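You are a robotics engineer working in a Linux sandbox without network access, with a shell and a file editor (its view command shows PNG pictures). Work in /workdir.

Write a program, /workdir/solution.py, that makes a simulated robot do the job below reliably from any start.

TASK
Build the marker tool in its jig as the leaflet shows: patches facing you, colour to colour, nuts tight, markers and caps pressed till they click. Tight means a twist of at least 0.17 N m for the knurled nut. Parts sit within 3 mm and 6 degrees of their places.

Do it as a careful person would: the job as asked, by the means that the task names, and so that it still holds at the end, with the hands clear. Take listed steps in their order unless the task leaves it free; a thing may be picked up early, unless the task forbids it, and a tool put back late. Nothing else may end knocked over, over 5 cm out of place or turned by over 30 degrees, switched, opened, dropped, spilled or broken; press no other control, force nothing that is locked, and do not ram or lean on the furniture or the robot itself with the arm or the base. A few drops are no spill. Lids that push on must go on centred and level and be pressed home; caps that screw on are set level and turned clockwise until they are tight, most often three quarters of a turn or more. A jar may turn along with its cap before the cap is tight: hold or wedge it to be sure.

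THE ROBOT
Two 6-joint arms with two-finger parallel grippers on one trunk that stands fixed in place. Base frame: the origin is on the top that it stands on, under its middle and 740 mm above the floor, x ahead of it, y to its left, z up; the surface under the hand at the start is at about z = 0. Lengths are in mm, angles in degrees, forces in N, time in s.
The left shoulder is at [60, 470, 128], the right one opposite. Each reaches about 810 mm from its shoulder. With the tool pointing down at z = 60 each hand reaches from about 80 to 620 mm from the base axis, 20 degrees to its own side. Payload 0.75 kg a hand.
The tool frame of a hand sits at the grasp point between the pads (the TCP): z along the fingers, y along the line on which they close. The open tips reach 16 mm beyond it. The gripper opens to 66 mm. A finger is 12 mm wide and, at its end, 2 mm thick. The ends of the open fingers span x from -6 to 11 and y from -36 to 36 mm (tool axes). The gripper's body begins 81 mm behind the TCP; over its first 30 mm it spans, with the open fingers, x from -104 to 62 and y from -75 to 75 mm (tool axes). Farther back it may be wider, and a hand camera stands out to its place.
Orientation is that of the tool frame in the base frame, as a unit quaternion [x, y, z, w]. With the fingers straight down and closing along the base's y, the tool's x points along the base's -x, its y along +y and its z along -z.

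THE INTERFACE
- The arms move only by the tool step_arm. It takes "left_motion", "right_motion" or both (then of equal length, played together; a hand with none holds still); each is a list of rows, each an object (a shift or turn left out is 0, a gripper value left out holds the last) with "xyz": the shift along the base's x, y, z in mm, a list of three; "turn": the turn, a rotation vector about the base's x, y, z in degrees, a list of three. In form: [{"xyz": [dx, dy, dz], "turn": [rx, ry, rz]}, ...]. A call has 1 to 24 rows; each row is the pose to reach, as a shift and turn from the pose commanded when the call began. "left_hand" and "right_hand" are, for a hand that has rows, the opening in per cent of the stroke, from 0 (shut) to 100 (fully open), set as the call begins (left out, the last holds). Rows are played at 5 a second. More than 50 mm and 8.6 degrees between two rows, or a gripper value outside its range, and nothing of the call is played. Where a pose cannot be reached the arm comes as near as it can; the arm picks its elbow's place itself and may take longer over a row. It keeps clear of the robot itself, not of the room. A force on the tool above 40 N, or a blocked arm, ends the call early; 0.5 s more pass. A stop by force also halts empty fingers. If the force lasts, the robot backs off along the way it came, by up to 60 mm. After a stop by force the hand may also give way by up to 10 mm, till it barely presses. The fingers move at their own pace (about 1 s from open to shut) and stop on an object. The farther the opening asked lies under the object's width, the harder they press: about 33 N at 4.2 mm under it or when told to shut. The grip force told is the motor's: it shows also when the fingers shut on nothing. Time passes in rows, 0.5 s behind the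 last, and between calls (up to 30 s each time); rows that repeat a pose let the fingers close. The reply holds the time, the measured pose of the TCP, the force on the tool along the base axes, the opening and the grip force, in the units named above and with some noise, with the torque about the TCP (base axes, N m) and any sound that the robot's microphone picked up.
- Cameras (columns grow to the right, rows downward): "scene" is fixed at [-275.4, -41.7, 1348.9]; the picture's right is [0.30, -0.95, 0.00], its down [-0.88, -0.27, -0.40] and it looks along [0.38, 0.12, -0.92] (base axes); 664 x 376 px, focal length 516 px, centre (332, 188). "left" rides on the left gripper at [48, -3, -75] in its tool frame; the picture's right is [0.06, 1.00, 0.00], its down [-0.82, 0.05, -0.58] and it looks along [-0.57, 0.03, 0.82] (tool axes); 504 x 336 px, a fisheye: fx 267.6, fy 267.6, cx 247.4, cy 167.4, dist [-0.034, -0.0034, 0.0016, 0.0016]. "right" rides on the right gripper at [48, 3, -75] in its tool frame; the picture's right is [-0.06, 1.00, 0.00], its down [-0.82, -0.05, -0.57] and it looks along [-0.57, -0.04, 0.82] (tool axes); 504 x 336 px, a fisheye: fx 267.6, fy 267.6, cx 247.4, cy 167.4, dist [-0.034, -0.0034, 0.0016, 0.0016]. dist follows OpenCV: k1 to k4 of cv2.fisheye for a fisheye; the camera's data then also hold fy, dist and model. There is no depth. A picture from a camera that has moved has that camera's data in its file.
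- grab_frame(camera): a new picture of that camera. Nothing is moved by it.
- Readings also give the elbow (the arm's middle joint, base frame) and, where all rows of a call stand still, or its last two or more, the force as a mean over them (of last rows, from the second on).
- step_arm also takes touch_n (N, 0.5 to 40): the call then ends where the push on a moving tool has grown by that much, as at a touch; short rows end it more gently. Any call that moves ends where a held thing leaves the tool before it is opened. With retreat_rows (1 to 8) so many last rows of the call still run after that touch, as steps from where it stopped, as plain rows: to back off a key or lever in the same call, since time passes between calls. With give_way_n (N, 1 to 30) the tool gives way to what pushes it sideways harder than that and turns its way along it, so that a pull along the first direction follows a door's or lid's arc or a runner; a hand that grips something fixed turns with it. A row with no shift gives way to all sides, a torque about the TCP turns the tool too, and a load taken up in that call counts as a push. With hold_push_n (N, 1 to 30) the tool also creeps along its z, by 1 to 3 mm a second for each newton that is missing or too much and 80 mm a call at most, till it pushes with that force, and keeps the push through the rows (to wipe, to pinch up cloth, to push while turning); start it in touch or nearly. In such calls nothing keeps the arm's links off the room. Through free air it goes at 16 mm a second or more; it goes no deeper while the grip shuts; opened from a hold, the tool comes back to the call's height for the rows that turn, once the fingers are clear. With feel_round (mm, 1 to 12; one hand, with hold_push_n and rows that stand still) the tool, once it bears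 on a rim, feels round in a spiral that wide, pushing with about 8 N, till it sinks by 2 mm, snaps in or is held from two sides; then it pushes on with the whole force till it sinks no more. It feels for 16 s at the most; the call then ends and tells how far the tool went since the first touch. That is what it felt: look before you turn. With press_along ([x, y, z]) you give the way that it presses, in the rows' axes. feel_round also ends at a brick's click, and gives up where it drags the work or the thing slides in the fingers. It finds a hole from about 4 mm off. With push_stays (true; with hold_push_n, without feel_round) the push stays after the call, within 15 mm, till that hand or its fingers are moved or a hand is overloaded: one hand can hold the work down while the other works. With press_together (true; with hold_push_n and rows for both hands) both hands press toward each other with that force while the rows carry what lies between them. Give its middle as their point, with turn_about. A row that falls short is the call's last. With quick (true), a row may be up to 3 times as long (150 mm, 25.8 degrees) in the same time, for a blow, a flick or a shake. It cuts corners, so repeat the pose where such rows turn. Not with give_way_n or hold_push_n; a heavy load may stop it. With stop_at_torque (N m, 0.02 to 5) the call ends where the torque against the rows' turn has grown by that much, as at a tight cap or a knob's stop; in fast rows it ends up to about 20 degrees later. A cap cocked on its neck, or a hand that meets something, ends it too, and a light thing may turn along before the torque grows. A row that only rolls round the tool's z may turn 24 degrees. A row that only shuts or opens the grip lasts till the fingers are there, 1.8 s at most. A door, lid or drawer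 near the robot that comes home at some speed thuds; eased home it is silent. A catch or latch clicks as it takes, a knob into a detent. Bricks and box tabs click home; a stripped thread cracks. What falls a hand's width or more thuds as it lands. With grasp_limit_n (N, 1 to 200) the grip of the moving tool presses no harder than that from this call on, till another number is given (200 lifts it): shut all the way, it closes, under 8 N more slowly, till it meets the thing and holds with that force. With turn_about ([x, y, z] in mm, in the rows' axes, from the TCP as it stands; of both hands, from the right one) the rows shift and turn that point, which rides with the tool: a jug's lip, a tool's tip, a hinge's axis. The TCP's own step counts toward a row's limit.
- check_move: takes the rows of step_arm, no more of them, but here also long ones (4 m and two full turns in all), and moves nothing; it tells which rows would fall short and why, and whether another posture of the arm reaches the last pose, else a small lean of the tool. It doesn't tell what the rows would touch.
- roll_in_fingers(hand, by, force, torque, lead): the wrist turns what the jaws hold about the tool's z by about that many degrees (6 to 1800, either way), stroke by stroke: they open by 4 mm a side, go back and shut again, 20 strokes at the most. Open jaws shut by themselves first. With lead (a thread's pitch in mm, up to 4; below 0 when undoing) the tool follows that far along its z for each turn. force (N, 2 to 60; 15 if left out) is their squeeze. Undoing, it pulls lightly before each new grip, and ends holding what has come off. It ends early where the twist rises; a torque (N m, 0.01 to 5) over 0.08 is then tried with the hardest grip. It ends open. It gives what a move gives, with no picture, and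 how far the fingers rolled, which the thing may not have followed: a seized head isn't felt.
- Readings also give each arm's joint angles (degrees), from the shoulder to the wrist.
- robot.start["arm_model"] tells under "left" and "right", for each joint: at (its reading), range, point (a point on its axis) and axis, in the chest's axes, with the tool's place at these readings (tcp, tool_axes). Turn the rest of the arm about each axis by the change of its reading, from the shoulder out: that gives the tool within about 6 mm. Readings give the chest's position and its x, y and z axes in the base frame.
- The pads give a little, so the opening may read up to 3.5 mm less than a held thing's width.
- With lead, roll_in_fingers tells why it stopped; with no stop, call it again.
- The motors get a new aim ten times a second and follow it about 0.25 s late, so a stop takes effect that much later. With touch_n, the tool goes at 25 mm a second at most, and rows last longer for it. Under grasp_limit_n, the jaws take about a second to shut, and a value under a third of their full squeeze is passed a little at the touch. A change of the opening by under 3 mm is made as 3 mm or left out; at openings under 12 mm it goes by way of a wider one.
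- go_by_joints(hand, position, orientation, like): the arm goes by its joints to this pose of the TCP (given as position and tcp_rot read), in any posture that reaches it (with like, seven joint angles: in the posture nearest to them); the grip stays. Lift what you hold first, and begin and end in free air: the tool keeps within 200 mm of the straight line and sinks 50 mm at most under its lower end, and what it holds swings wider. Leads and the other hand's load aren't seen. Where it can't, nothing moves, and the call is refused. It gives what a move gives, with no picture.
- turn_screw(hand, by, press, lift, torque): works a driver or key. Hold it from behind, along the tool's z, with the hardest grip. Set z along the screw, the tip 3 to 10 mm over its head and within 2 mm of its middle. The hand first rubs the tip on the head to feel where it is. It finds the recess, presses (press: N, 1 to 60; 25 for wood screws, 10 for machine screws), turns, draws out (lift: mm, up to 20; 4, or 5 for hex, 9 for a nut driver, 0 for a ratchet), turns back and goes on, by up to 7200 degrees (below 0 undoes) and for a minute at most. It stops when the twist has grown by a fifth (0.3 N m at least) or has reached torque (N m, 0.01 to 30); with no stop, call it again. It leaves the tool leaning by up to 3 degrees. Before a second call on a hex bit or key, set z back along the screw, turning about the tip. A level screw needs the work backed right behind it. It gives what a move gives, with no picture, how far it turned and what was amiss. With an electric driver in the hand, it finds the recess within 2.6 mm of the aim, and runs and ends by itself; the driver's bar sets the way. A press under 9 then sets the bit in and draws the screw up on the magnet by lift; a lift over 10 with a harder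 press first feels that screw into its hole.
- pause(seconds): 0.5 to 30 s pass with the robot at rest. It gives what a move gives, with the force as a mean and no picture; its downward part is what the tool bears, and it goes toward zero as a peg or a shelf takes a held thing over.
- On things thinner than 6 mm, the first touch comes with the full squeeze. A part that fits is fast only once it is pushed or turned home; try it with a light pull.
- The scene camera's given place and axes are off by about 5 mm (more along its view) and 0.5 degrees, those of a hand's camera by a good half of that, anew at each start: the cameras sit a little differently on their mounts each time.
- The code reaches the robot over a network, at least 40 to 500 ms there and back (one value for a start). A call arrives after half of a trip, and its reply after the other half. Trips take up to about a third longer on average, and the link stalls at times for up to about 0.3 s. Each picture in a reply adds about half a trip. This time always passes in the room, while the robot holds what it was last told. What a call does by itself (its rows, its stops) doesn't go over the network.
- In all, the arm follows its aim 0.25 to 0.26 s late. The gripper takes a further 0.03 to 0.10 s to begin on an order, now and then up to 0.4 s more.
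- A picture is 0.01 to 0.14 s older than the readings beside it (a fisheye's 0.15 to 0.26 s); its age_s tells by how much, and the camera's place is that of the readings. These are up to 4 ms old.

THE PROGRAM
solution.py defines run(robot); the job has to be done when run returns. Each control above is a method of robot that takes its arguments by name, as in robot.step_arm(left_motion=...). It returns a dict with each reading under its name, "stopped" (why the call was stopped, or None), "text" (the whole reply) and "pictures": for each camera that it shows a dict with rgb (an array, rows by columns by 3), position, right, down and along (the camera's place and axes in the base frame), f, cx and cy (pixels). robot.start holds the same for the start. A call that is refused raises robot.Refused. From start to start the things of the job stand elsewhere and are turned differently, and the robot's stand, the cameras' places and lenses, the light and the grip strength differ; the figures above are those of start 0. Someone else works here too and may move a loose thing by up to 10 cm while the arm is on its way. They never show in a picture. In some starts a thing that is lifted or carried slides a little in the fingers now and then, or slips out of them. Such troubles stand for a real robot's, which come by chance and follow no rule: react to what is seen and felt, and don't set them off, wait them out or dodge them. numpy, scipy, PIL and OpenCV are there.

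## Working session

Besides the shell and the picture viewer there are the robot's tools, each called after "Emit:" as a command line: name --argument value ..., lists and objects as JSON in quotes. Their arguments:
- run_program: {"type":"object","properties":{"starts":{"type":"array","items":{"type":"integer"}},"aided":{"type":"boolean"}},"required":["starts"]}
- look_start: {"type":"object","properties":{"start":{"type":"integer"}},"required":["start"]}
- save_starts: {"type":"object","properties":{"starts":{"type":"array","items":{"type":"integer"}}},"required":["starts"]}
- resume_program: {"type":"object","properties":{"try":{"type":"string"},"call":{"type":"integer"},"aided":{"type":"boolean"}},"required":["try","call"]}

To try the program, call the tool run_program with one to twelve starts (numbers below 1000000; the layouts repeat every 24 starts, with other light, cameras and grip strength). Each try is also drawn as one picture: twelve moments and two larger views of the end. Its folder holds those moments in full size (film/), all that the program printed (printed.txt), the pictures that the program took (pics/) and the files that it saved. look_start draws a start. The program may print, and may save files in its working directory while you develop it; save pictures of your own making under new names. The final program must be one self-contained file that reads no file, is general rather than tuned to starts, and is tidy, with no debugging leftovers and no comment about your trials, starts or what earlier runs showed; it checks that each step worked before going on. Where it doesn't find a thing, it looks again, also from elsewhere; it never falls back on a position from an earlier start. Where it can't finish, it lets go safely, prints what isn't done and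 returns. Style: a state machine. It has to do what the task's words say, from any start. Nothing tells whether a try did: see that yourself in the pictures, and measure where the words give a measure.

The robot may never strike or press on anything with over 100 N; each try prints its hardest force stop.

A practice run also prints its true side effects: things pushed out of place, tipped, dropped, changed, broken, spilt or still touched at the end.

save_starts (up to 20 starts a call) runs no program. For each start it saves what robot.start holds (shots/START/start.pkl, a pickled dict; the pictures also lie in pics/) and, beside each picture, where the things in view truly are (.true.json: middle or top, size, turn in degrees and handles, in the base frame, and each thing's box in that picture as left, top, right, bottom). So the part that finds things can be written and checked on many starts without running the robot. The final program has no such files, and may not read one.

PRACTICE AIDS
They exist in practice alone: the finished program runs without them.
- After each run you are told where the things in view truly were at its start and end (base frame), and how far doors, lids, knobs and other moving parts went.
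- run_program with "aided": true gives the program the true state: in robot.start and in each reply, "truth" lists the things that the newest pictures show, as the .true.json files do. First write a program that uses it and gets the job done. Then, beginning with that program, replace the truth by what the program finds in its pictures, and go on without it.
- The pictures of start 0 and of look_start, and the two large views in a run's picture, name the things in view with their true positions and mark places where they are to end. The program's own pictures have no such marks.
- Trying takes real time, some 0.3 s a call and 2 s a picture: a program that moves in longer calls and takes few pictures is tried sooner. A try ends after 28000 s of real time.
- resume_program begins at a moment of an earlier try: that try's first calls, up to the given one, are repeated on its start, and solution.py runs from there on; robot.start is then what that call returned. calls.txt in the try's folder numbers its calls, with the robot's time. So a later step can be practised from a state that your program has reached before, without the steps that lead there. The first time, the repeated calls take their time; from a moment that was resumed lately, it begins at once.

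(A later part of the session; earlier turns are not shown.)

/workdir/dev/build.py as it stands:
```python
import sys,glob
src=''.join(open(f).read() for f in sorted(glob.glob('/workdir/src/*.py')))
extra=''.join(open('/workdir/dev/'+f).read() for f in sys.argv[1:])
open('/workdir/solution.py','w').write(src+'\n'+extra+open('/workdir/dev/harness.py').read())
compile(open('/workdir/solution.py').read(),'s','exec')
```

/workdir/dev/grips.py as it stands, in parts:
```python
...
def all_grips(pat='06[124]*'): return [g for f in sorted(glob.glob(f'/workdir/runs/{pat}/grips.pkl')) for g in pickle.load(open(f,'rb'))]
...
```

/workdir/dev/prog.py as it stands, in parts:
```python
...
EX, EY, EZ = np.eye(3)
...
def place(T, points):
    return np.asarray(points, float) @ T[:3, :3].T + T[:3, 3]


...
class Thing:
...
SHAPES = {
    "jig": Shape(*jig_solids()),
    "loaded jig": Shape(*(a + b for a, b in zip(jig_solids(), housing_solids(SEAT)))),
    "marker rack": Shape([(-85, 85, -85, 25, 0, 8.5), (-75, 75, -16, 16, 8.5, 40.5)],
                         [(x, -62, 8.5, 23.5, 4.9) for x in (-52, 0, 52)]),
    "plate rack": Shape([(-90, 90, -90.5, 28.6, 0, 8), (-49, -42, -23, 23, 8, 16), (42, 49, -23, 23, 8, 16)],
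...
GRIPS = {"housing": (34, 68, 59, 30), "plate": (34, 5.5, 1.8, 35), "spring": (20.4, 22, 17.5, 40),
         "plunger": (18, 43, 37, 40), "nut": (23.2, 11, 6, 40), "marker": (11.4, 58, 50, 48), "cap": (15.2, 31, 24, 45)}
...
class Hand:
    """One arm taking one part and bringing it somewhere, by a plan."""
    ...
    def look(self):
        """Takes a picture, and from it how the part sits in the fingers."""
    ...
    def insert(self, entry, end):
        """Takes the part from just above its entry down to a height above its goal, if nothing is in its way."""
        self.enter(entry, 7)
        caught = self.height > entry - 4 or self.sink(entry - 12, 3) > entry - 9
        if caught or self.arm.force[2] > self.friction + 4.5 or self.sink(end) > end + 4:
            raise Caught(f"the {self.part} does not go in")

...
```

```bash
cd /workdir; cat > /tmp/k4.py <<'E'
import sys; sys.path.insert(0,'/workdir/dev')
from grips import *
import io,contextlib
G=[g for g in all_grips('064_start21[78]')]
for g in G:
    if g['kind'] not in ('marker','cap','plate','housing') and not (g['kind']=='spring' and g is G[1]): continue
    it=iter(g['views'])
    cell=types.SimpleNamespace(room=None,picture=lambda arm:next(it))
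    arm=types.SimpleNamespace(opening=0,width=GRIPS[g['kind']][0]-1,hold=g['taken'])
    P=Thing(g['kind'],SHAPES[g['kind']],None)
    h=Hand(cell,P,types.SimpleNamespace(arm=arm,target=None,grasp=types.SimpleNamespace(width=GRIPS[g['kind']][0],point=g['point'])))
    h.taken=g['taken']; out=[]; t=time.time()
    for old in g['old'][:9]:
        with contextlib.redirect_stdout(io.StringIO()): h.look()
        out.append('%d %s'%(len(h.seen),(h.tip-place(old,65*EZ*(g['kind']=='housing'))).round(1)))
    print(g['run'][-3:],g['name'],'%.1fs'%((time.time()-t)/len(out)),*out)
E
timeout 400 python3 /tmp/k4.py
```

```text
217 teal cap 0.1s 1 [-0. -0.  0.] 2 [ 0.1 -0.  -0.3]
217 housing 0.2s 1 [ 0. -0. -0.] 2 [-0.  -0.1 -0.1] 3 [-0.  -0.1 -0. ]
217 plate 0.2s 1 [-0.  0.  0.] 2 [-0. -0.  0.] 3 [ 0.1  0.  -0. ] 3 [ 0. -0. -0.]
217 teal marker 0.1s 1 [-0.  0.  0.] 2 [-0.2 -0.2  0.2] 3 [-0.   0.1  0.1]
217 purple marker 0.1s 1 [-0. -0.  0.] 2 [-0.3 -0.   0.1] 3 [-0.2  0.1  0.1]
217 orange marker 0.1s 1 [ 0. -0. -0.] 2 [-0.5  0.1  0.2] 3 [-3.3  0.2  1.5] 3 [-2.6  0.   1.2] 3 [-5.6  0.3  2.7] 3 [-3.4 -0.   1.7] 3 [-5.   0.1  2.4] 3 [-2.7 -0.1  1.3] 3 [-3.9  0.1  1.9]
218 housing 0.2s 1 [-0.  0.  0.] 2 [-0. -0. -0.] 3 [-0. -0.  0.]
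218 plate 0.2s 1 [-0.  0.  0.] 2 [-0.1 -0.   0. ] 3 [ 0.3  0.  -0.2] 3 [0.1 0.  0. ]
218 teal marker 0.1s 1 [ 0. -0. -0.] 2 [-0.2  0.1  0.2] 3 [-0.1 -0.   0.1]
218 purple marker 0.1s 1 [ 0. -0. -0.] 2 [-0.3  0.   0.1] 3 [-0.1  0.1  0. ]
218 orange marker 0.1s 1 [-0.  0. -0.] 2 [-0.3  0.1  0.1] 3 [-0.  0.  0.]
218 teal cap 0.1s 1 [ 0. -0. -0.] 2 [ 0.  -0.1 -0.2] 3 [ 0.1 -0.1 -0.2] 3 [-0.  -0.1 -0.1] 3 [ 0.1 -0.1 -0.2]
218 purple cap 0.1s 1 [-0.  0.  0.] 2 [-0.4 -0.   0.3]
218 purple cap 0.1s 1 [ 0.  0. -0.] 2 [-0.1 -0.  -0. ] 3 [-0.  -0.1 -0.1]
218 orange cap 0.2s 1 [-0.  0.  0.] 2 [ 0.   0.  -0.1] 3 [-0.2 -0.1  0.2]
```

```bash
cd /workdir; cat dev/harness.py dev/x12.py dev/final.py; python3 dev/build.py x12.py; for r in runs/064*; do tail -1 $r/calls.txt; done
```

```text
# ---- development harness
import pickle as _pk, time as _tm, threading as _th, os as _os, sys as _sys, faulthandler as _fh, traceback as _tb, io as _io
np.set_printoptions(suppress=True,precision=2,linewidth=170)
class _Rec:
    def __init__(s,robot):
        s._r=robot; s.start=robot.start; s.Refused=robot.Refused; s.log=[]; s.truth=robot.start.get('truth'); s.first=0; s.cell=None; s.time=0
    def __getattr__(s,name):
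        if name.startswith('_'): raise AttributeError(name)
        def f(**k):
            r=getattr(s._r,name)(**k); s.truth=r.get('truth',s.truth); s.time=r.get('time_s',s.time); d=dict(r)
            if s.cell is not None: d['_arms']=[dict(aim_q=a.aim_q.copy(),fix=a.fix.copy(),hold=a.hold,load=str(a.load)) for a in s.cell.arms]
            s.log.append((name,k,d)); return r
        return f
    def save(s):
        _pk.dump(dict(start=s.start,log=s.log,first=s.first),open('log.pkl','wb'))
class _P(_pk.Pickler):
    def persistent_id(s,o):
        if isinstance(o,_Rec): return 'robot'
        if isinstance(o,Shape):
            for k,v in SHAPES.items():
                if v is o: return 'shape:'+k
        if isinstance(o,dict) and any(isinstance(k,tuple) or k in('open','chroma') for k in o) and all(isinstance(v,(np.ndarray,tuple)) for v in o.values()): return 'cache'
        if isinstance(o,type) and o.__module__==Thing.__module__: return 'class:'+o.__name__
class _U(_pk.Unpickler):
    def persistent_load(s,k):
        return s.robot if k=='robot' else {} if k=='cache' else SHAPES[k[6:]] if k.startswith('shape:') else globals()[k[6:]]
def _keep(R,obj,note=''):
    n=R.first+len(R.log); _P(open('state%d.pkl'%n,'wb')).dump(obj); print('[%d t=%.0f] %s'%(n,R.time,note))
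def _restore(R,run,n):
    u=_U(open('/workdir/runs/%s/state%d.pkl'%(run,n),'rb')); u.robot=R; R.first=n; o=u.load()
    c=o[0] if isinstance(o,tuple) else getattr(o,'cell',o); R.cell=c
    for a in c.arms:
        a.astray=bool(np.any(a.astray)); was=a.read[:3,3]; a.take(R.start)
        if norm(was-a.read[:3,3])>3: print('REPLAY DIVERGED',a.side,was,a.read[:3,3]); a.forget_aim()
    return o
_run0=run
def run(robot):
    R=_Rec(robot); t0=_tm.time()
    def dog():
        _tm.sleep(_LIMIT); print('WATCHDOG'); _sys.stdout.flush(); _fh.dump_traceback(); R.save(); _os._exit(3)
    _th.Thread(target=dog,daemon=True).start()
    try: _run0(R)
    except Exception: print(_tb.format_exc()[-1500:])
    finally:
        R.save(); print('real %.0f s cpu %.0f s'%(_tm.time()-t0,_tm.process_time()))
_LIMIT=3300
def _STOP(job,where=None): return False
def run(robot):
    job=Job(robot); robot.cell=job.cell; job.run()
import glob,re
src=''.join(open(f).read() for f in sorted(glob.glob('/workdir/src/*.py')))
out=''.join(l for l in src.splitlines(True) if not l.rstrip().endswith('# DEV'))
open('/workdir/solution.py','w').write(out); compile(out,'s','exec'); print(len(out.splitlines()),'lines')
818 1793.6 s step_arm
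1003 2074.2 s step_arm
922 1694.2 s step_arm
839 1508.2 s step_arm
930 1557.9 s step_arm
940 1673.0 s step_arm
197 445.1 s step_arm
888 1811.7 s step_arm
```

Emit:
run_program --starts '[223,224,226,227,229,231,233,234,235,238,241,221]'

```text
start 223: the program ran to its end; ended at 1597 s after 872 calls; force stops 0; side effects: none; picture: runs/065_start223/film.png
truly, at the start (base frame, mm): tool housing middle [402.0, 156.0, 49.0], turned -86.0 degrees; retaining plate middle [274.0, 467.0, 21.0], turned -123.0 degrees; coil spring middle [167.0, 177.0, 15.0], turned -55.0 degrees; orange plunger middle [360.0, 338.0, 25.0], turned 92.0 degrees; coil spring middle [393.0, 267.0, 15.0], turned 94.0 degrees; purple plunger middle [414.0, 421.0, 25.0], turned 173.0 degrees; coil spring middle [462.0, 285.0, 15.0], turned -128.0 degrees; teal plunger middle [383.0, 487.0, 25.0], turned 123.0 degrees; orange marker middle [404.0, -52.0, 69.0], turned 77.0 degrees; orange marker cap middle [123.0, 119.0, 8.0], turned -172.0 degrees; purple marker middle [392.0, -103.0, 69.0], turned 77.0 degrees; purple marker cap middle [196.0, 272.0, 8.0], turned 69.0 degrees; teal marker middle [416.0, -2.0, 69.0], turned 77.0 degrees; teal marker cap middle [305.0, 271.0, 18.0], turned -116.0 degrees; knurled nut middle [156.0, -89.0, 8.0], turned 148.0 degrees; knurled nut middle [496.0, -118.0, 8.0], turned 31.0 degrees
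truly, at the end (base frame, mm): tool housing middle [270.0, 215.0, 59.0], turned -90.0 degrees; retaining plate middle [270.0, 214.0, 95.0], turned 90.0 degrees; orange plunger middle [270.0, 245.0, 81.0], turned 3.0 degrees; purple plunger middle [271.0, 215.0, 81.0], turned 103.0 degrees; teal plunger middle [270.0, 184.0, 81.0], turned 62.0 degrees; orange marker middle [270.0, 245.0, 127.0], turned 76.0 degrees; orange marker cap middle [270.0, 245.0, 175.0], turned 44.0 degrees; purple marker middle [271.0, 215.0, 127.0], turned 46.0 degrees; purple marker cap middle [271.0, 215.0, 175.0], turned -31.0 degrees; teal marker middle [270.0, 184.0, 127.0], turned 73.0 degrees; teal marker cap middle [270.0, 185.0, 175.0], turned -115.0 degrees; knurled nut middle [270.0, 281.0, 108.0], turned 179.0 degrees; knurled nut middle [270.0, 149.0, 108.0], turned -121.0 degrees; peg board middle [248.0, 484.0, 10.0], turned -123.0 degrees; clamp bar middle [368.0, -541.0, 8.0], turned -91.0 degrees; contour slice middle [325.0, -310.0, 31.0], turned -91.0 degrees
 was thought to be
[796 t=1461] purple cap
  found purple cap [410.71 431.85   7.73]
[804 t=1473] purple cap
  inspect purple cap [410.49 431.95   7.92] [-0.71 -0.71  0.01] 2 0.88
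purple cap left  cost 13.0 lean 55 35.2 35.2
  pick purple cap [ 0.54 -0.19  0.43  0.47 -0.47 -0.09] 1.01
  pick purple cap [-0.07  0.06  0.03 -0.08  0.08  0.01] 1.02
  grip 14.2 [ 0.21  0.29 -0.5  -0.21 -0.24 -0.12]
  hold [-0.1   0.19 -0.29 -0.05 -0.03  0.07] 0.75 14.2 1
  hold [-0.06  0.26 -0.27 -0.1   0.01  0.14] 0.68 14.2 2
  anchor [-0.01  0.69  1.09] 0.58
  anchor goal [ 0.67 -0.15 -0.  ] 4.31
  hold [-0.04  0.3  -0.26 -0.12  0.02  0.16] 0.65 14.2 3
  anchor [-0.11  0.69  1.23] 0.67
  anchor goal [ 0.68 -0.06 -0.  ] 4.32
  aligned [ 0.21  0.34 -0.26] [0.51 0.97 0.1 ]
  enter 13 [ 1.51  0.2  12.33  1.1   2.27 -0.08] [-3.8  1.1  0. ]
  sink 8 [ 1.62 -0.    8.52  0.17  0.07  0.46] [ 9.  -1.   0.9]
  sink 4 [ 1.18 -0.06  4.24  0.04 -0.27  0.23] [1.8 1.5 4. ]
  sink -1 [ 0.1  -0.3   0.46 -0.19 -0.29  0.02] [1.1 0.3 5.2]
  press 10 [ 1.03 -1.68 -0.23 -0.6   0.18  0.24] [ 0.29 -0.13 12.16] None
  HEARD snap
  press 16 [ 1.04 -1.56 -1.32 -0.57  0.4   0.3 ] [-0.8   1.05 16.76] None
  drift [ 1.59 -0.39  0.17] 0.58
  check [-0.43  0.13 -0.11 -0.26 -0.14 -0.  ] 0.62
[837 t=1531] purple cap
  inspect orange cap [124.94 118.39   7.94] [0.99 0.13 0.01] 2 1.03
orange cap left  cost 16.5 lean 65 35.2 35.2
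  pick orange cap [-0.3   0.33  0.41 -0.13  0.98  0.19] 1.13
  pick orange cap [ 0.18 -0.15  0.04  0.   -0.01 -0.03] 1.08
  grip 14.6 [0.43 0.3  0.2  0.01 0.13 0.14]
  hold [-0.91  0.13 -0.46 -0.01  0.27  0.02] 0.76 14.6 1
  hold [-0.87  0.07 -0.42  0.02  0.26 -0.06] 0.73 14.6 2
  anchor [-0.03  0.46  0.37] 0.5
  anchor goal [ 0.35 -0.3  -0.  ] 4.08
  hold [-0.87  0.08 -0.38  0.    0.21 -0.01] 0.68 14.6 3
  anchor [-0.04  0.16  3.5 ] 0.58
  anchor goal [ 0.15 -0.08 -0.  ] 4.08
  aligned [ 0.11  0.15 -0.25] [ 0.21  0.2  -0.25]
  enter 13 [ 0.77  0.   13.47  0.43  1.44 -0.59] [-3.5  0.   0.7]
  sink 8 [-0.13 -0.5   8.36 -0.08  0.04 -0.05] [10.3 -1.4 -0.3]
  sink 4 [ 0.53 -0.29  4.25  0.   -0.13  0.19] [ 1.7 -0.2  4.2]
  sink -1 [ 0.39  0.15 -0.14  0.08 -0.2   0.25] [1.1 0.  3.4]
  press 10 [ 0.19 -1.04 -0.54 -0.4   0.34  0.25] [ 0.94 -0.11 12.03] None
  HEARD snap
  press 16 [ 0.24 -1.34 -1.6  -0.58  0.45  0.07] [-0.82  0.85 14.51] None
  drift [-0.15 -2.74  0.24] 0.41
  check [-1.33  2.21 -0.47  0.3   0.41 -0.  ] 0.57
[871 t=1591] orange cap
the marker tool is built
real 1380 s cpu 177 s

start 224: the program ran to its end; ended at 2235 s after 1155 calls; force stops 0; side effects: none; picture: runs/065_start224/film.png
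truly, at the start (base frame, mm): tool housing middle [373.0, 93.0, 49.0], turned -21.0 degrees; retaining plate middle [260.0, 454.0, 21.0], turned -62.0 degrees; coil spring middle [289.0, 303.0, 15.0], turned 97.0 degrees; orange plunger middle [493.0, 127.0, 25.0], turned 153.0 degrees; coil spring middle [272.0, 200.0, 25.0], turned -87.0 degrees; purple plunger middle [492.0, 317.0, 25.0], turned -1.0 degrees; coil spring middle [226.0, 222.0, 25.0], turned -5.0 degrees; teal plunger middle [415.0, 359.0, 25.0], turned -27.0 degrees; orange marker middle [383.0, -86.0, 69.0], turned 75.0 degrees; orange marker cap middle [181.0, 12.0, 8.0], turned 176.0 degrees; purple marker middle [370.0, -136.0, 69.0], turned 75.0 degrees; purple marker cap middle [470.0, 204.0, 8.0], turned 144.0 degrees; teal marker middle [397.0, -36.0, 69.0], turned 75.0 degrees; teal marker cap middle [451.0, -28.0, 8.0], turned -25.0 degrees; knurled nut middle [197.0, 144.0, 8.0], turned -77.0 degrees; knurled nut middle [129.0, 124.0, 8.0], turned -96.0 degrees
truly, at the end (base frame, mm): tool housing middle [270.0, 165.0, 59.0], turned -90.0 degrees; retaining plate middle [270.0, 164.0, 95.0], turned -90.0 degrees; orange plunger middle [270.0, 195.0, 81.0], turned -161.0 degrees; purple plunger middle [271.0, 165.0, 81.0], turned -3.0 degrees; teal plunger middle [270.0, 135.0, 81.0], turned -106.0 degrees; orange marker middle [270.0, 195.0, 127.0], turned 46.0 degrees; orange marker cap middle [270.0, 195.0, 175.0], turned 27.0 degrees; purple marker middle [271.0, 165.0, 127.0], turned -14.0 degrees; purple marker cap middle [271.0, 165.0, 175.0], turned 61.0 degrees; teal marker middle [270.0, 135.0, 127.0], turned 74.0 degrees; teal marker cap middle [270.0, 135.0, 175.0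], turned 31.0 degrees; knurled nut middle [270.0, 99.0, 108.0], turned -124.0 degrees; knurled nut middle [270.0, 231.0, 108.0], turned -134.0 degrees; contour slice middle [325.0, -360.0, 31.0], turned -91.0 degrees; peg board middle [233.0, 439.0, 10.0], turned -62.0 degrees; contour slice middle [325.0, -308.0, 33.0], turned -93.0 degrees
3
  anchor [-0.05 -0.22 -1.27] 0.63
  anchor goal [-0.65 -0.71 -0.  ] 4.7
  aligned [0.19 0.27 1.15] [0.09 0.56 0.23]
  enter 13 [ 0.27 -3.25 18.26 -0.38  2.    0.43] [-6.1  2.4  6.7]
trouble: the orange cap does not go in
  hold [-0.83 -0.47 -0.41  0.21 -0.14 -0.3 ] 0.69 14.4 3
  sink -0.3 [-0.22 -0.09  0.04 -0.02 -0.18  0.07] [ 1.1 -3.5  8.2]
[1094 t=2127] orange cap
  inspect orange cap [127.66 158.44   6.45] [-0.01 -1.    0.01] 2 0.74
orange cap left  cost 12.2 lean 55 35.2 35.2
  pick orange cap [-0.82  0.31  2.89  0.39 -0.    0.41] 0.99
  pick orange cap [ 0.01  0.01  0.14 -0.16 -0.    0.  ] 1.03
  grip 14.4 [ 0.12  0.63 -0.41  0.14  0.15 -0.12]
  hold [-0.43 -0.09  0.03 -0.1  -0.36  0.14] 0.77 14.4 1
  hold [-0.36 -0.07  0.05 -0.12 -0.28  0.17] 0.69 14.4 2
  anchor [ 0.04 -0.13  1.69] 0.22
  anchor goal [ 0.67  0.02 -0.  ] 4.21
  hold [-0.32  0.03  0.05 -0.15 -0.2   0.21] 0.65 14.4 3
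  anchor [-0.1  -0.22 -1.42] 0.61
  anchor goal [ 0.69  0.2  -0.  ] 4.38
  aligned [ 0.33 -0.09  0.66] [-0.75  0.5  -0.09]
  enter 13 [ 1.04 -2.97 18.57 -1.31  1.88  0.17] [-7.5  2.2  5.5]
trouble: the orange cap does not go in
  hold [-0.3   0.03  0.04 -0.17 -0.19  0.24] 0.65 14.4 3
  anchor [-0.01  2.14 -0.44] 0.53
  anchor goal [ 1.05 -1.06 -0.  ] 4.41
  hold [-0.3   0.01  0.03 -0.14 -0.17  0.2 ] 0.65 14.4 3
  anchor [ 0.03  0.78 -0.5 ] 0.61
  anchor goal [-0.14 -0.43 -0.  ] 4.5
  aligned [ 0.03 -0.11 -0.17] [ 0.31  0.03 -0.74]
  enter 13 [ 1.18 -3.54 18.43 -0.3   0.91 -0.38] [-5.1  4.   7.3]
trouble: the orange cap does not go in
  hold [-0.21 -0.05 -0.17 -0.12 -0.03  0.17] 0.65 14.4 3
  anchor [-0.02 -0.2  -1.15] 0.52
  anchor goal [ 0.79  1.76 -0.  ] 4.69
  hold [-0.11 -0.14 -0.37 -0.06  0.12  0.09] 0.65 14.4 3
  anchor [-0.1  -0.53 -1.92] 0.69
  anchor goal [ 0.55  2.01 -0.  ] 4.69
  aligned [0.24 0.12 0.33] [ 0.01 -0.   -0.46]
  enter 13 [ 1.09 -0.42 12.34  0.45  1.4  -0.62] [-5.5  1.1 -0.8]
  sink 8 [ 0.52 -0.43  8.3  -0.09  0.09  0.05] [ 9.8 -3.1  1.5]
  sink 4 [ 0.05  0.23  3.95 -0.11 -0.13 -0.2 ] [ 1.3 -0.3  5.1]
  sink -1 [-0.01 -0.18 -0.72 -0.03 -0.19 -0.08] [2.3 0.4 5.2]
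  press 10 [-0.6  -2.08 -1.43 -0.56  0.57  0.08] [-1.33  1.29 11.56] None
  press 16 [-0.58 -2.41 -1.7  -0.73  0.54  0.09] [ 0.3   0.39 15.62] None
  HEARD snap
  press 22 [-1.28 -2.96 -3.   -0.93  0.85  0.07] [ 3.09  0.3  20.58] None
  drift [ 0.4   1.25 -0.87] 0.47
  check [ 0.61  0.81 -0.65  0.06  0.37  0.  ] 0.49
[1154 t=2229] orange cap
the marker tool is built
real 1767 s cpu 206 s

start 226: the program ran to its end; ended at 1125 s after 681 calls; force stops 0; side effects: none; picture: runs/065_start226/film.png
truly, at the start (base frame, mm): tool housing middle [129.0, 220.0, 49.0], turned 85.0 degrees; retaining plate middle [253.0, 444.0, 21.0], turned -64.0 degrees; coil spring middle [463.0, 528.0, 15.0], turned -76.0 degrees; orange plunger middle [361.0, 69.0, 25.0], turned -170.0 degrees; coil spring middle [388.0, 306.0, 15.0], turned 165.0 degrees; purple plunger middle [380.0, 250.0, 25.0], turned 37.0 degrees; coil spring middle [255.0, 196.0, 25.0], turned 168.0 degrees; teal plunger middle [408.0, 486.0, 25.0], turned -169.0 degrees; orange marker middle [433.0, -61.0, 69.0], turned 91.0 degrees; orange marker cap middle [236.0, -225.0, 8.0], turned 179.0 degrees; purple marker middle [434.0, -113.0, 69.0], turned 91.0 degrees; purple marker cap middle [300.0, 5.0, 8.0], turned -165.0 degrees; teal marker middle [432.0, -9.0, 69.0], turned 91.0 degrees; teal marker cap middle [234.0, -33.0, 8.0], turned 142.0 degrees; knurled nut middle [394.0, 118.0, 8.0], turned 76.0 degrees; knurled nut middle [116.0, -82.0, 8.0], turned 159.0 degrees
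truly, at the end (base frame, mm): tool housing middle [270.0, 165.0, 59.0], turned 90.0 degrees; retaining plate middle [270.0, 165.0, 95.0], turned -90.0 degrees; orange plunger middle [271.0, 195.0, 81.0], turned 104.0 degrees; purple plunger middle [270.0, 164.0, 81.0], turned -16.0 degrees; teal plunger middle [270.0, 135.0, 81.0], turned 136.0 degrees; orange marker middle [271.0, 195.0, 127.0], turned 62.0 degrees; orange marker cap middle [271.0, 195.0, 175.0], turned 77.0 degrees; purple marker middle [270.0, 164.0, 127.0], turned 2.0 degrees; purple marker cap middle [270.0, 164.0, 175.0], turned 71.0 degrees; teal marker middle [270.0, 135.0, 127.0], turned 90.0 degrees; teal marker cap middle [270.0, 135.0, 175.0], turned -137.0 degrees; knurled nut middle [270.0, 231.0, 108.0], turned 4.0 degrees; knurled nut middle [270.0, 99.0, 108.0], turned 79.0 degrees; contour slice middle [325.0, -360.0, 31.0], turned -91.0 degrees; peg board middle [225.0, 430.0, 10.0], turned -64.0 degrees; thumb nut middle [235.0, -350.0, 8.0], turned 90.0 degrees
 -0.  ] 5.19
  hold [ 0.32 -0.26 -0.19  0.22 -0.45 -0.32] 0.67 14.3 3
  anchor [-0.01  0.58  1.52] 0.63
  anchor goal [ 0.55 -0.12 -0.  ] 5.19
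  aligned [ 0.14 -0.11  0.76] [-0.02 -0.28 -0.5 ]
  enter 13 [ 1.63 -0.67 12.32  0.57  0.78 -0.68] [-5.   1.   0.1]
  sink 8 [ 0.05 -0.3   8.21  0.15  0.11 -0.29] [11.1 -3.1  0.8]
  sink 4 [-0.38 -0.57  4.28 -0.16  0.05 -0.12] [ 1.  -0.4  5.9]
  sink -1 [-0.07 -0.98 -0.09 -0.21  0.06  0.08] [-1.3  2.1  4.3]
  press 10 [-0.01 -2.01 -0.27 -0.4   0.49  0.33] [-1.42  1.65 12.93] None
  press 16 [-0.04 -2.31 -0.54 -0.58  0.81  0.74] [ 2.42  0.77 19.28] None
  HEARD snap
  press 22 [-0.51 -2.66 -1.76 -0.49  0.95  0.84] [-0.49  1.63 22.72] None
  drift [-0.17 -0.89  0.62] 0.67
  check [ 0.61  0.19  0.52 -0.11 -0.24 -0.  ] 0.52
[622 t=1012] purple cap
  inspect orange cap [ 240.08 -223.9     8.84] [-1.    0.02  0.  ] 2 1.16
orange cap right aside cost 8.7 lean 90 66 66
  pick orange cap [-0.09  0.16 -0.01 -0.01 -0.29  0.18] 1.15
  pick orange cap [ 0.16 -0.12  0.2  -0.   -0.01 -0.07] 1.13
  grip 48.2 [-0.5  -0.17  0.26  0.04 -0.04 -0.11]
  hold [ 0.98 -0.   -1.06 -0.14  0.    0.14] 0.83 48.2 1
  hold [ 0.92  0.   -1.07 -0.09 -0.    0.15] 0.83 48.2 2
  sink -0.3 [ 0.17 -0.04  2.9   0.37 -0.04 -0.34] [ -4.1 -11.3   9.2]
[646 t=1059] orange cap
  inspect orange cap [162.26  -0.27   7.32] [0. 1. 0.] 2 0.97
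orange cap left  cost 16.3 lean 55 35.2 35.2
  pick orange cap [-0.28 -0.75  0.86  0.07 -0.    0.08] 1.02
  pick orange cap [-0.12 -0.04  0.09 -0.08  0.   -0.01] 1.02
  grip 14.3 [ 0.06 -0.48  0.17 -0.09  0.32 -0.04]
  hold [-1.23  0.42 -0.53 -0.26 -0.58  0.39] 0.79 14.3 1
  hold [-1.19  0.43 -0.45 -0.3  -0.5   0.45] 0.72 14.3 2
  anchor [0.02 0.52 1.57] 0.63
  anchor goal [ 0.46 -0.27 -0.  ] 5.33
  hold [-1.14  0.47 -0.49 -0.32 -0.47  0.48] 0.69 14.3 3
  anchor [0.01 0.88 2.04] 0.52
  anchor goal [ 0.78 -0.44 -0.  ] 5.33
  aligned [0.02 0.26 0.43] [ 0.43  0.49 -0.15]
  enter 13 [ 0.93 -0.33 13.75  0.88  1.58  0.07] [0.  0.9 3.5]
  sink 8 [-0.3   0.33  7.9   0.18  0.01  0.35] [11.3 -4.9  0. ]
  sink 4 [-0.48 -0.1   4.13  0.11  0.13  0.03] [1.8 0.3 6.1]
  sink -1 [-0.53 -1.25 -0.29 -0.29  0.35  0.07] [ 2.9 -0.7  6. ]
  press 10 [-0.52 -2.06 -0.76 -0.46  0.54  0.21] [ 1.28  1.21 13.77] None
  HEARD snap
  press 16 [-0.6  -2.08 -1.77 -0.32  1.04  0.48] [ 1.43  0.66 17.48] None
  drift [-1.09 -0.39  0.44] 0.62
  check [ 1.87 -0.23 -0.99 -0.3  -0.2  -0.  ] 0.6
[680 t=1120] orange cap
the marker tool is built
real 1139 s cpu 140 s

start 227: the program ran to its end; ended at 1757 s after 942 calls; force stops 0; side effects: none; picture: runs/065_start227/film.png
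truly, at the start (base frame, mm): tool housing middle [400.0, 175.0, 49.0], turned 168.0 degrees; retaining plate middle [373.0, 479.0, 21.0], turned -81.0 degrees; coil spring middle [455.0, 411.0, 15.0], turned -134.0 degrees; orange plunger middle [444.0, 462.0, 25.0], turned 92.0 degrees; coil spring middle [230.0, 141.0, 25.0], turned 89.0 degrees; purple plunger middle [493.0, 495.0, 25.0], turned -94.0 degrees; coil spring middle [110.0, 353.0, 15.0], turned -20.0 degrees; teal plunger middle [339.0, 325.0, 25.0], turned 165.0 degrees; orange marker middle [405.0, -73.0, 69.0], turned 67.0 degrees; orange marker cap middle [93.0, 223.0, 8.0], turned 144.0 degrees; purple marker middle [385.0, -121.0, 69.0], turned 67.0 degrees; purple marker cap middle [329.0, 88.0, 8.0], turned 8.0 degrees; teal marker middle [425.0, -25.0, 69.0], turned 67.0 degrees; teal marker cap middle [399.0, 88.0, 8.0], turned 34.0 degrees; knurled nut middle [359.0, 252.0, 8.0], turned 161.0 degrees; knurled nut middle [90.0, -55.0, 8.0], turned 104.0 degrees
truly, at the end (base frame, mm): tool housing middle [270.0, 214.0, 59.0], turned -90.0 degrees; retaining plate middle [271.0, 214.0, 95.0], turned -90.0 degrees; orange plunger middle [271.0, 245.0, 81.0], turned 5.0 degrees; purple plunger middle [271.0, 214.0, 81.0], turned 151.0 degrees; teal plunger middle [271.0, 184.0, 81.0], turned 72.0 degrees; orange marker middle [271.0, 245.0, 127.0], turned 62.0 degrees; orange marker cap middle [271.0, 245.0, 175.0], turned 61.0 degrees; purple marker middle [271.0, 214.0, 127.0], turned 47.0 degrees; purple marker cap middle [271.0, 214.0, 175.0], turned 90.0 degrees; teal marker middle [271.0, 184.0, 127.0], turned 60.0 degrees; teal marker cap middle [271.0, 184.0, 175.0], turned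 -132.0 degrees; knurled nut middle [270.0, 149.0, 108.0], turned 16.0 degrees; knurled nut middle [270.0, 281.0, 108.0], turned -6.0 degrees; peg board middle [343.0, 474.0, 10.0], turned -81.0 degrees; clamp bar middle [368.0, -541.0, 8.0], turned -91.0 degrees; contour slice middle [325.0, -310.0, 31.0], turned -91.0 degrees
 0.18] 0.75 14.3 3
  anchor [-0.    1.42  1.98] 0.56
  anchor goal [ 0.8  -0.19 -0.  ] 5.36
  hold [-1.8   0.11 -0.76 -0.13 -0.77  0.18] 0.74 14.3 3
  anchor [-0.04  1.11  1.75] 0.6
  anchor goal [ 0.5  -0.23 -0.  ] 5.36
  aligned [ 0.17  0.34 -0.46] [-0.02  0.91  0.06]
  enter 13 [-0.02 -1.07 14.96  0.43  1.56 -0.05] [-2.9 -0.3  1.9]
  sink 8 [-0.77 -0.35  8.54 -0.07 -0.18 -0.14] [ 6.5 -5.7  2.9]
  sink 4 [-0.43  0.77  2.87  0.21 -0.26 -0.13] [ 1.3 -0.3  6.3]
  sink -1 [ 0.1   0.68 -0.22 -0.1  -0.34  0.38] [1.1 1.5 7.4]
  press 10 [-0.51 -0.09 -0.6  -0.49  0.06  0.24] [-0.73  0.46 13.69] None
  HEARD snap
  press 16 [-0.27 -0.08 -1.95 -0.35  0.35  0.38] [-2.59  3.26 15.84] None
  drift [-0.61  0.25  0.21] 0.39
  check [-0.64  0.31 -0.81 -0.2   0.2   0.  ] 0.66
[896 t=1674] purple cap
  inspect orange cap [ 94.36 222.61   8.19] [ 0.81 -0.59  0.01] 2 0.93
orange cap left  cost 14.2 lean 55 35.2 35.2
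  pick orange cap [0.09 0.53 0.24 0.34 0.46 0.59] 1.05
  pick orange cap [-0.11  0.14  0.38  0.08  0.12 -0.01] 1.05
  grip 14.6 [ 0.47 -0.53  0.18  0.31  0.16 -0.4 ]
  hold [-1.88  0.46 -0.65 -0.32 -0.7   0.45] 0.81 14.6 1
  hold [-1.85  0.46 -0.61 -0.33 -0.67  0.46] 0.77 14.6 2
  anchor [-0.01  0.54 -0.12] 0.56
  anchor goal [ 0.48 -0.26 -0.  ] 5.03
  hold [-1.83  0.49 -0.62 -0.35 -0.66  0.5 ] 0.73 14.6 3
  anchor [0.04 0.46 0.08] 0.58
  anchor goal [ 0.4  -0.27 -0.  ] 5.03
  aligned [ 0.31 -0.14 -0.1 ] [ 0.12 -0.29 -0.33]
  enter 13 [ 1.67 -2.44 19.1  -0.15  0.98  0.22] [-8.5  3.2  7.8]
trouble: the orange cap does not go in
  hold [-1.78  0.42 -0.8  -0.31 -0.61  0.44] 0.73 14.6 3
  anchor [-0.02  0.15 -0.98] 0.56
  anchor goal [ 0.14 -0.06 -0.  ] 5.14
  hold [-1.72  0.35 -1.   -0.3  -0.59  0.43] 0.73 14.6 3
  anchor [ 0.01  0.1  -0.27] 0.67
  anchor goal [ 0.09 -0.06 -0.  ] 5.14
  aligned [ 0.07  0.2  -0.5 ] [ 0.31  0.39 -0.29]
  enter 13 [ 0.86 -0.06 14.03  0.73  1.78 -0.26] [-3.7  0.8 -0.2]
  sink 8 [-0.96  0.71  7.42  0.11 -0.23  0.  ] [ 9.4 -2.8  1.8]
  sink 4 [-0.31  0.55  3.51  0.16  0.09 -0.06] [1.4 0.7 5.3]
  sink -1 [-0.79  0.06 -0.27 -0.11  0.04 -0.05] [1.3 0.5 6.1]
  press 10 [-0.7  -1.25 -1.03 -0.6   0.58  0.22] [-0.75 -0.92 12.98] None
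  press 16 [-0.87 -1.67 -1.21 -0.63  0.74  0.33] [ 0.86 -0.1  16.18] None
  HEARD snap
  press 22 [-0.84 -1.48 -2.02 -0.49  1.    0.35] [ 1.72  0.23 19.45] None
  drift [-0.45  0.39 -0.3 ] 0.52
  check [ 1.07  0.61 -0.67 -0.24  0.04  0.  ] 0.61
[941 t=1752] orange cap
the marker tool is built
real 1463 s cpu 175 s

start 229: the program ran to its end; ended at 1957 s after 1049 calls; force stops 0; side effects: none; picture: runs/065_start229/film.png
truly, at the start (base frame, mm): tool housing middle [137.0, 210.0, 49.0], turned -98.0 degrees; retaining plate middle [341.0, 410.0, 21.0], turned -77.0 degrees; coil spring middle [167.0, 327.0, 15.0], turned -154.0 degrees; orange plunger middle [443.0, 465.0, 25.0], turned 131.0 degrees; coil spring middle [398.0, 86.0, 15.0], turned 173.0 degrees; purple plunger middle [517.0, 425.0, 25.0], turned -108.0 degrees; coil spring middle [437.0, 298.0, 15.0], turned -105.0 degrees; teal plunger middle [354.0, 231.0, 25.0], turned -96.0 degrees; orange marker middle [322.0, -95.0, 69.0], turned 89.0 degrees; orange marker cap middle [456.0, -89.0, 8.0], turned 95.0 degrees; purple marker middle [321.0, -147.0, 69.0], turned 89.0 degrees; purple marker cap middle [278.0, 135.0, 18.0], turned 146.0 degrees; teal marker middle [323.0, -43.0, 69.0], turned 89.0 degrees; teal marker cap middle [443.0, 168.0, 8.0], turned -38.0 degrees; knurled nut middle [193.0, -238.0, 8.0], turned 127.0 degrees; knurled nut middle [410.0, -77.0, 8.0], turned 48.0 degrees
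truly, at the end (base frame, mm): tool housing middle [270.0, 165.0, 59.0], turned -90.0 degrees; retaining plate middle [271.0, 164.0, 95.0], turned -90.0 degrees; orange plunger middle [270.0, 195.0, 81.0], turned 43.0 degrees; purple plunger middle [270.0, 164.0, 81.0], turned 150.0 degrees; teal plunger middle [270.0, 135.0, 81.0], turned -156.0 degrees; orange marker middle [270.0, 195.0, 127.0], turned 77.0 degrees; orange marker cap middle [270.0, 195.0, 175.0], turned 75.0 degrees; purple marker middle [270.0, 164.0, 127.0], turned 1.0 degrees; purple marker cap middle [270.0, 164.0, 175.0], turned 61.0 degrees; teal marker middle [270.0, 135.0, 127.0], turned 90.0 degrees; teal marker cap middle [270.0, 135.0, 175.0], turned -121.0 degrees; knurled nut middle [270.0, 99.0, 108.0], turned -54.0 degrees; knurled nut middle [270.0, 231.0, 108.0], turned -103.0 degrees; peg board middle [311.0, 403.0, 10.0], turned -77.0 degrees; contour slice middle [325.0, -360.0, 31.0], turned -91.0 degrees; thumb nut middle [235.0, -350.0, 8.0], turned 90.0 degrees
  17.1   0.5]
[982 t=1840] orange cap
  inspect orange cap [462.26 -86.79   6.57] [-0.1  1.   0. ] 2 0.84
orange cap left  cost 15.5 lean 55 35.2 35.2
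  pick orange cap [-0.55 -0.12  2.74 -0.31 -0.03 -0.67] 0.73
  pick orange cap [ 0.18 -0.17 -0.03  0.05  0.   -0.11] 0.75
  grip 14.4 [ 0.51 -1.    0.8   0.14  0.17  0.29]
  hold [-0.69  0.35 -0.38 -0.06 -0.64  0.1 ] 0.79 14.4 1
  hold [-0.8   0.38 -0.29 -0.07 -0.68  0.12] 0.78 14.4 2
  anchor [ 0.05 -2.04  2.81] 0.54
  anchor goal [-1.    0.94 -0.  ] 4.18
  hold [-0.81  0.41 -0.3  -0.07 -0.68  0.11] 0.75 14.4 3
  anchor [ 0.01 -1.11  3.38] 0.49
  anchor goal [-0.16  0.53 -0.  ] 4.24
  aligned [ 0.39 -0.07  0.77] [-0.13  0.11 -0.62]
  enter 13 [ 0.49 -3.53 20.37 -0.69  1.36 -0.23] [-6.9  2.8  8.9]
trouble: the orange cap does not go in
  hold [-0.81  0.43 -0.29 -0.09 -0.68  0.14] 0.75 14.4 3
  anchor [ 0.03 -1.66  3.8 ] 0.53
  anchor goal [-2.26  0.75 -0.  ] 4.46
  hold [-0.84  0.44 -0.26 -0.09 -0.7   0.14] 0.75 14.4 3
  anchor [-0.   -1.68  3.38] 0.5
  anchor goal [-2.29  0.76 -0.  ] 4.46
  aligned [ 0.13  0.22 -0.32] [ 0.07  0.04 -0.17]
  enter 13 [ 0.24 -3.15 20.25 -0.77  0.95  0.15] [-6.2  2.3  8.3]
trouble: the orange cap does not go in
  hold [-0.83  0.47 -0.26 -0.14 -0.7   0.21] 0.75 14.4 3
  anchor [ 0.05 -2.01  3.27] 0.52
  anchor goal [-0.93  2.55 -0.  ] 4.32
  hold [-0.85  0.47 -0.25 -0.11 -0.71  0.18] 0.75 14.4 3
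  anchor [ 0.05 -1.99  2.62] 0.51
  anchor goal [-0.92  2.56 -0.  ] 4.65
  aligned [ 0.23  0.1  -0.5 ] [-0.28  0.16 -0.76]
  enter 13 [ 0.46 -3.45 20.3  -1.22  1.02 -0.4 ] [-6.1  1.4  7.9]
trouble: the orange cap does not go in
  hold [-0.85  0.48 -0.24 -0.11 -0.71  0.18] 0.75 14.4 3
  anchor [ 0.03 -2.02  3.37] 0.51
  anchor goal [-2.7  -0.75 -0.  ] 4.77
  hold [-0.82  0.5  -0.28 -0.17 -0.7   0.26] 0.75 14.4 3
  anchor [ 0.06 -2.02  3.13] 0.49
  anchor goal [-2.7  -0.81 -0.  ] 4.77
  aligned [ 0.04  0.28 -0.22] [ 0.03  0.38 -0.15]
  enter 13 [ 1.27 -0.33 13.69  0.36  1.25 -0.16] [-1.8 -0.3  2.4]
  sink 8 [0.63 0.28 8.05 0.1  0.04 0.02] [ 9.1 -4.   0.4]
  sink 4 [ 0.31 -0.22  3.92 -0.02  0.    0.01] [2.1 0.  3.7]
  sink -1 [ 0.38 -2.05  0.83 -0.59  0.14  0.21] [ 5.4 -0.8  8.7]
  press 10 [-0.33 -1.95  0.36 -0.64  0.35  0.02] [-1.43 -0.37 13.09] None
  HEARD snap
  press 16 [-0.17 -2.21 -0.61 -0.82  0.45  0.07] [ 1.93  1.15 18.35] None
  drift [-1.1   1.09 -0.65] 0.37
  check [-1.33  1.06  0.86 -0.29  0.11 -0.  ] 0.7
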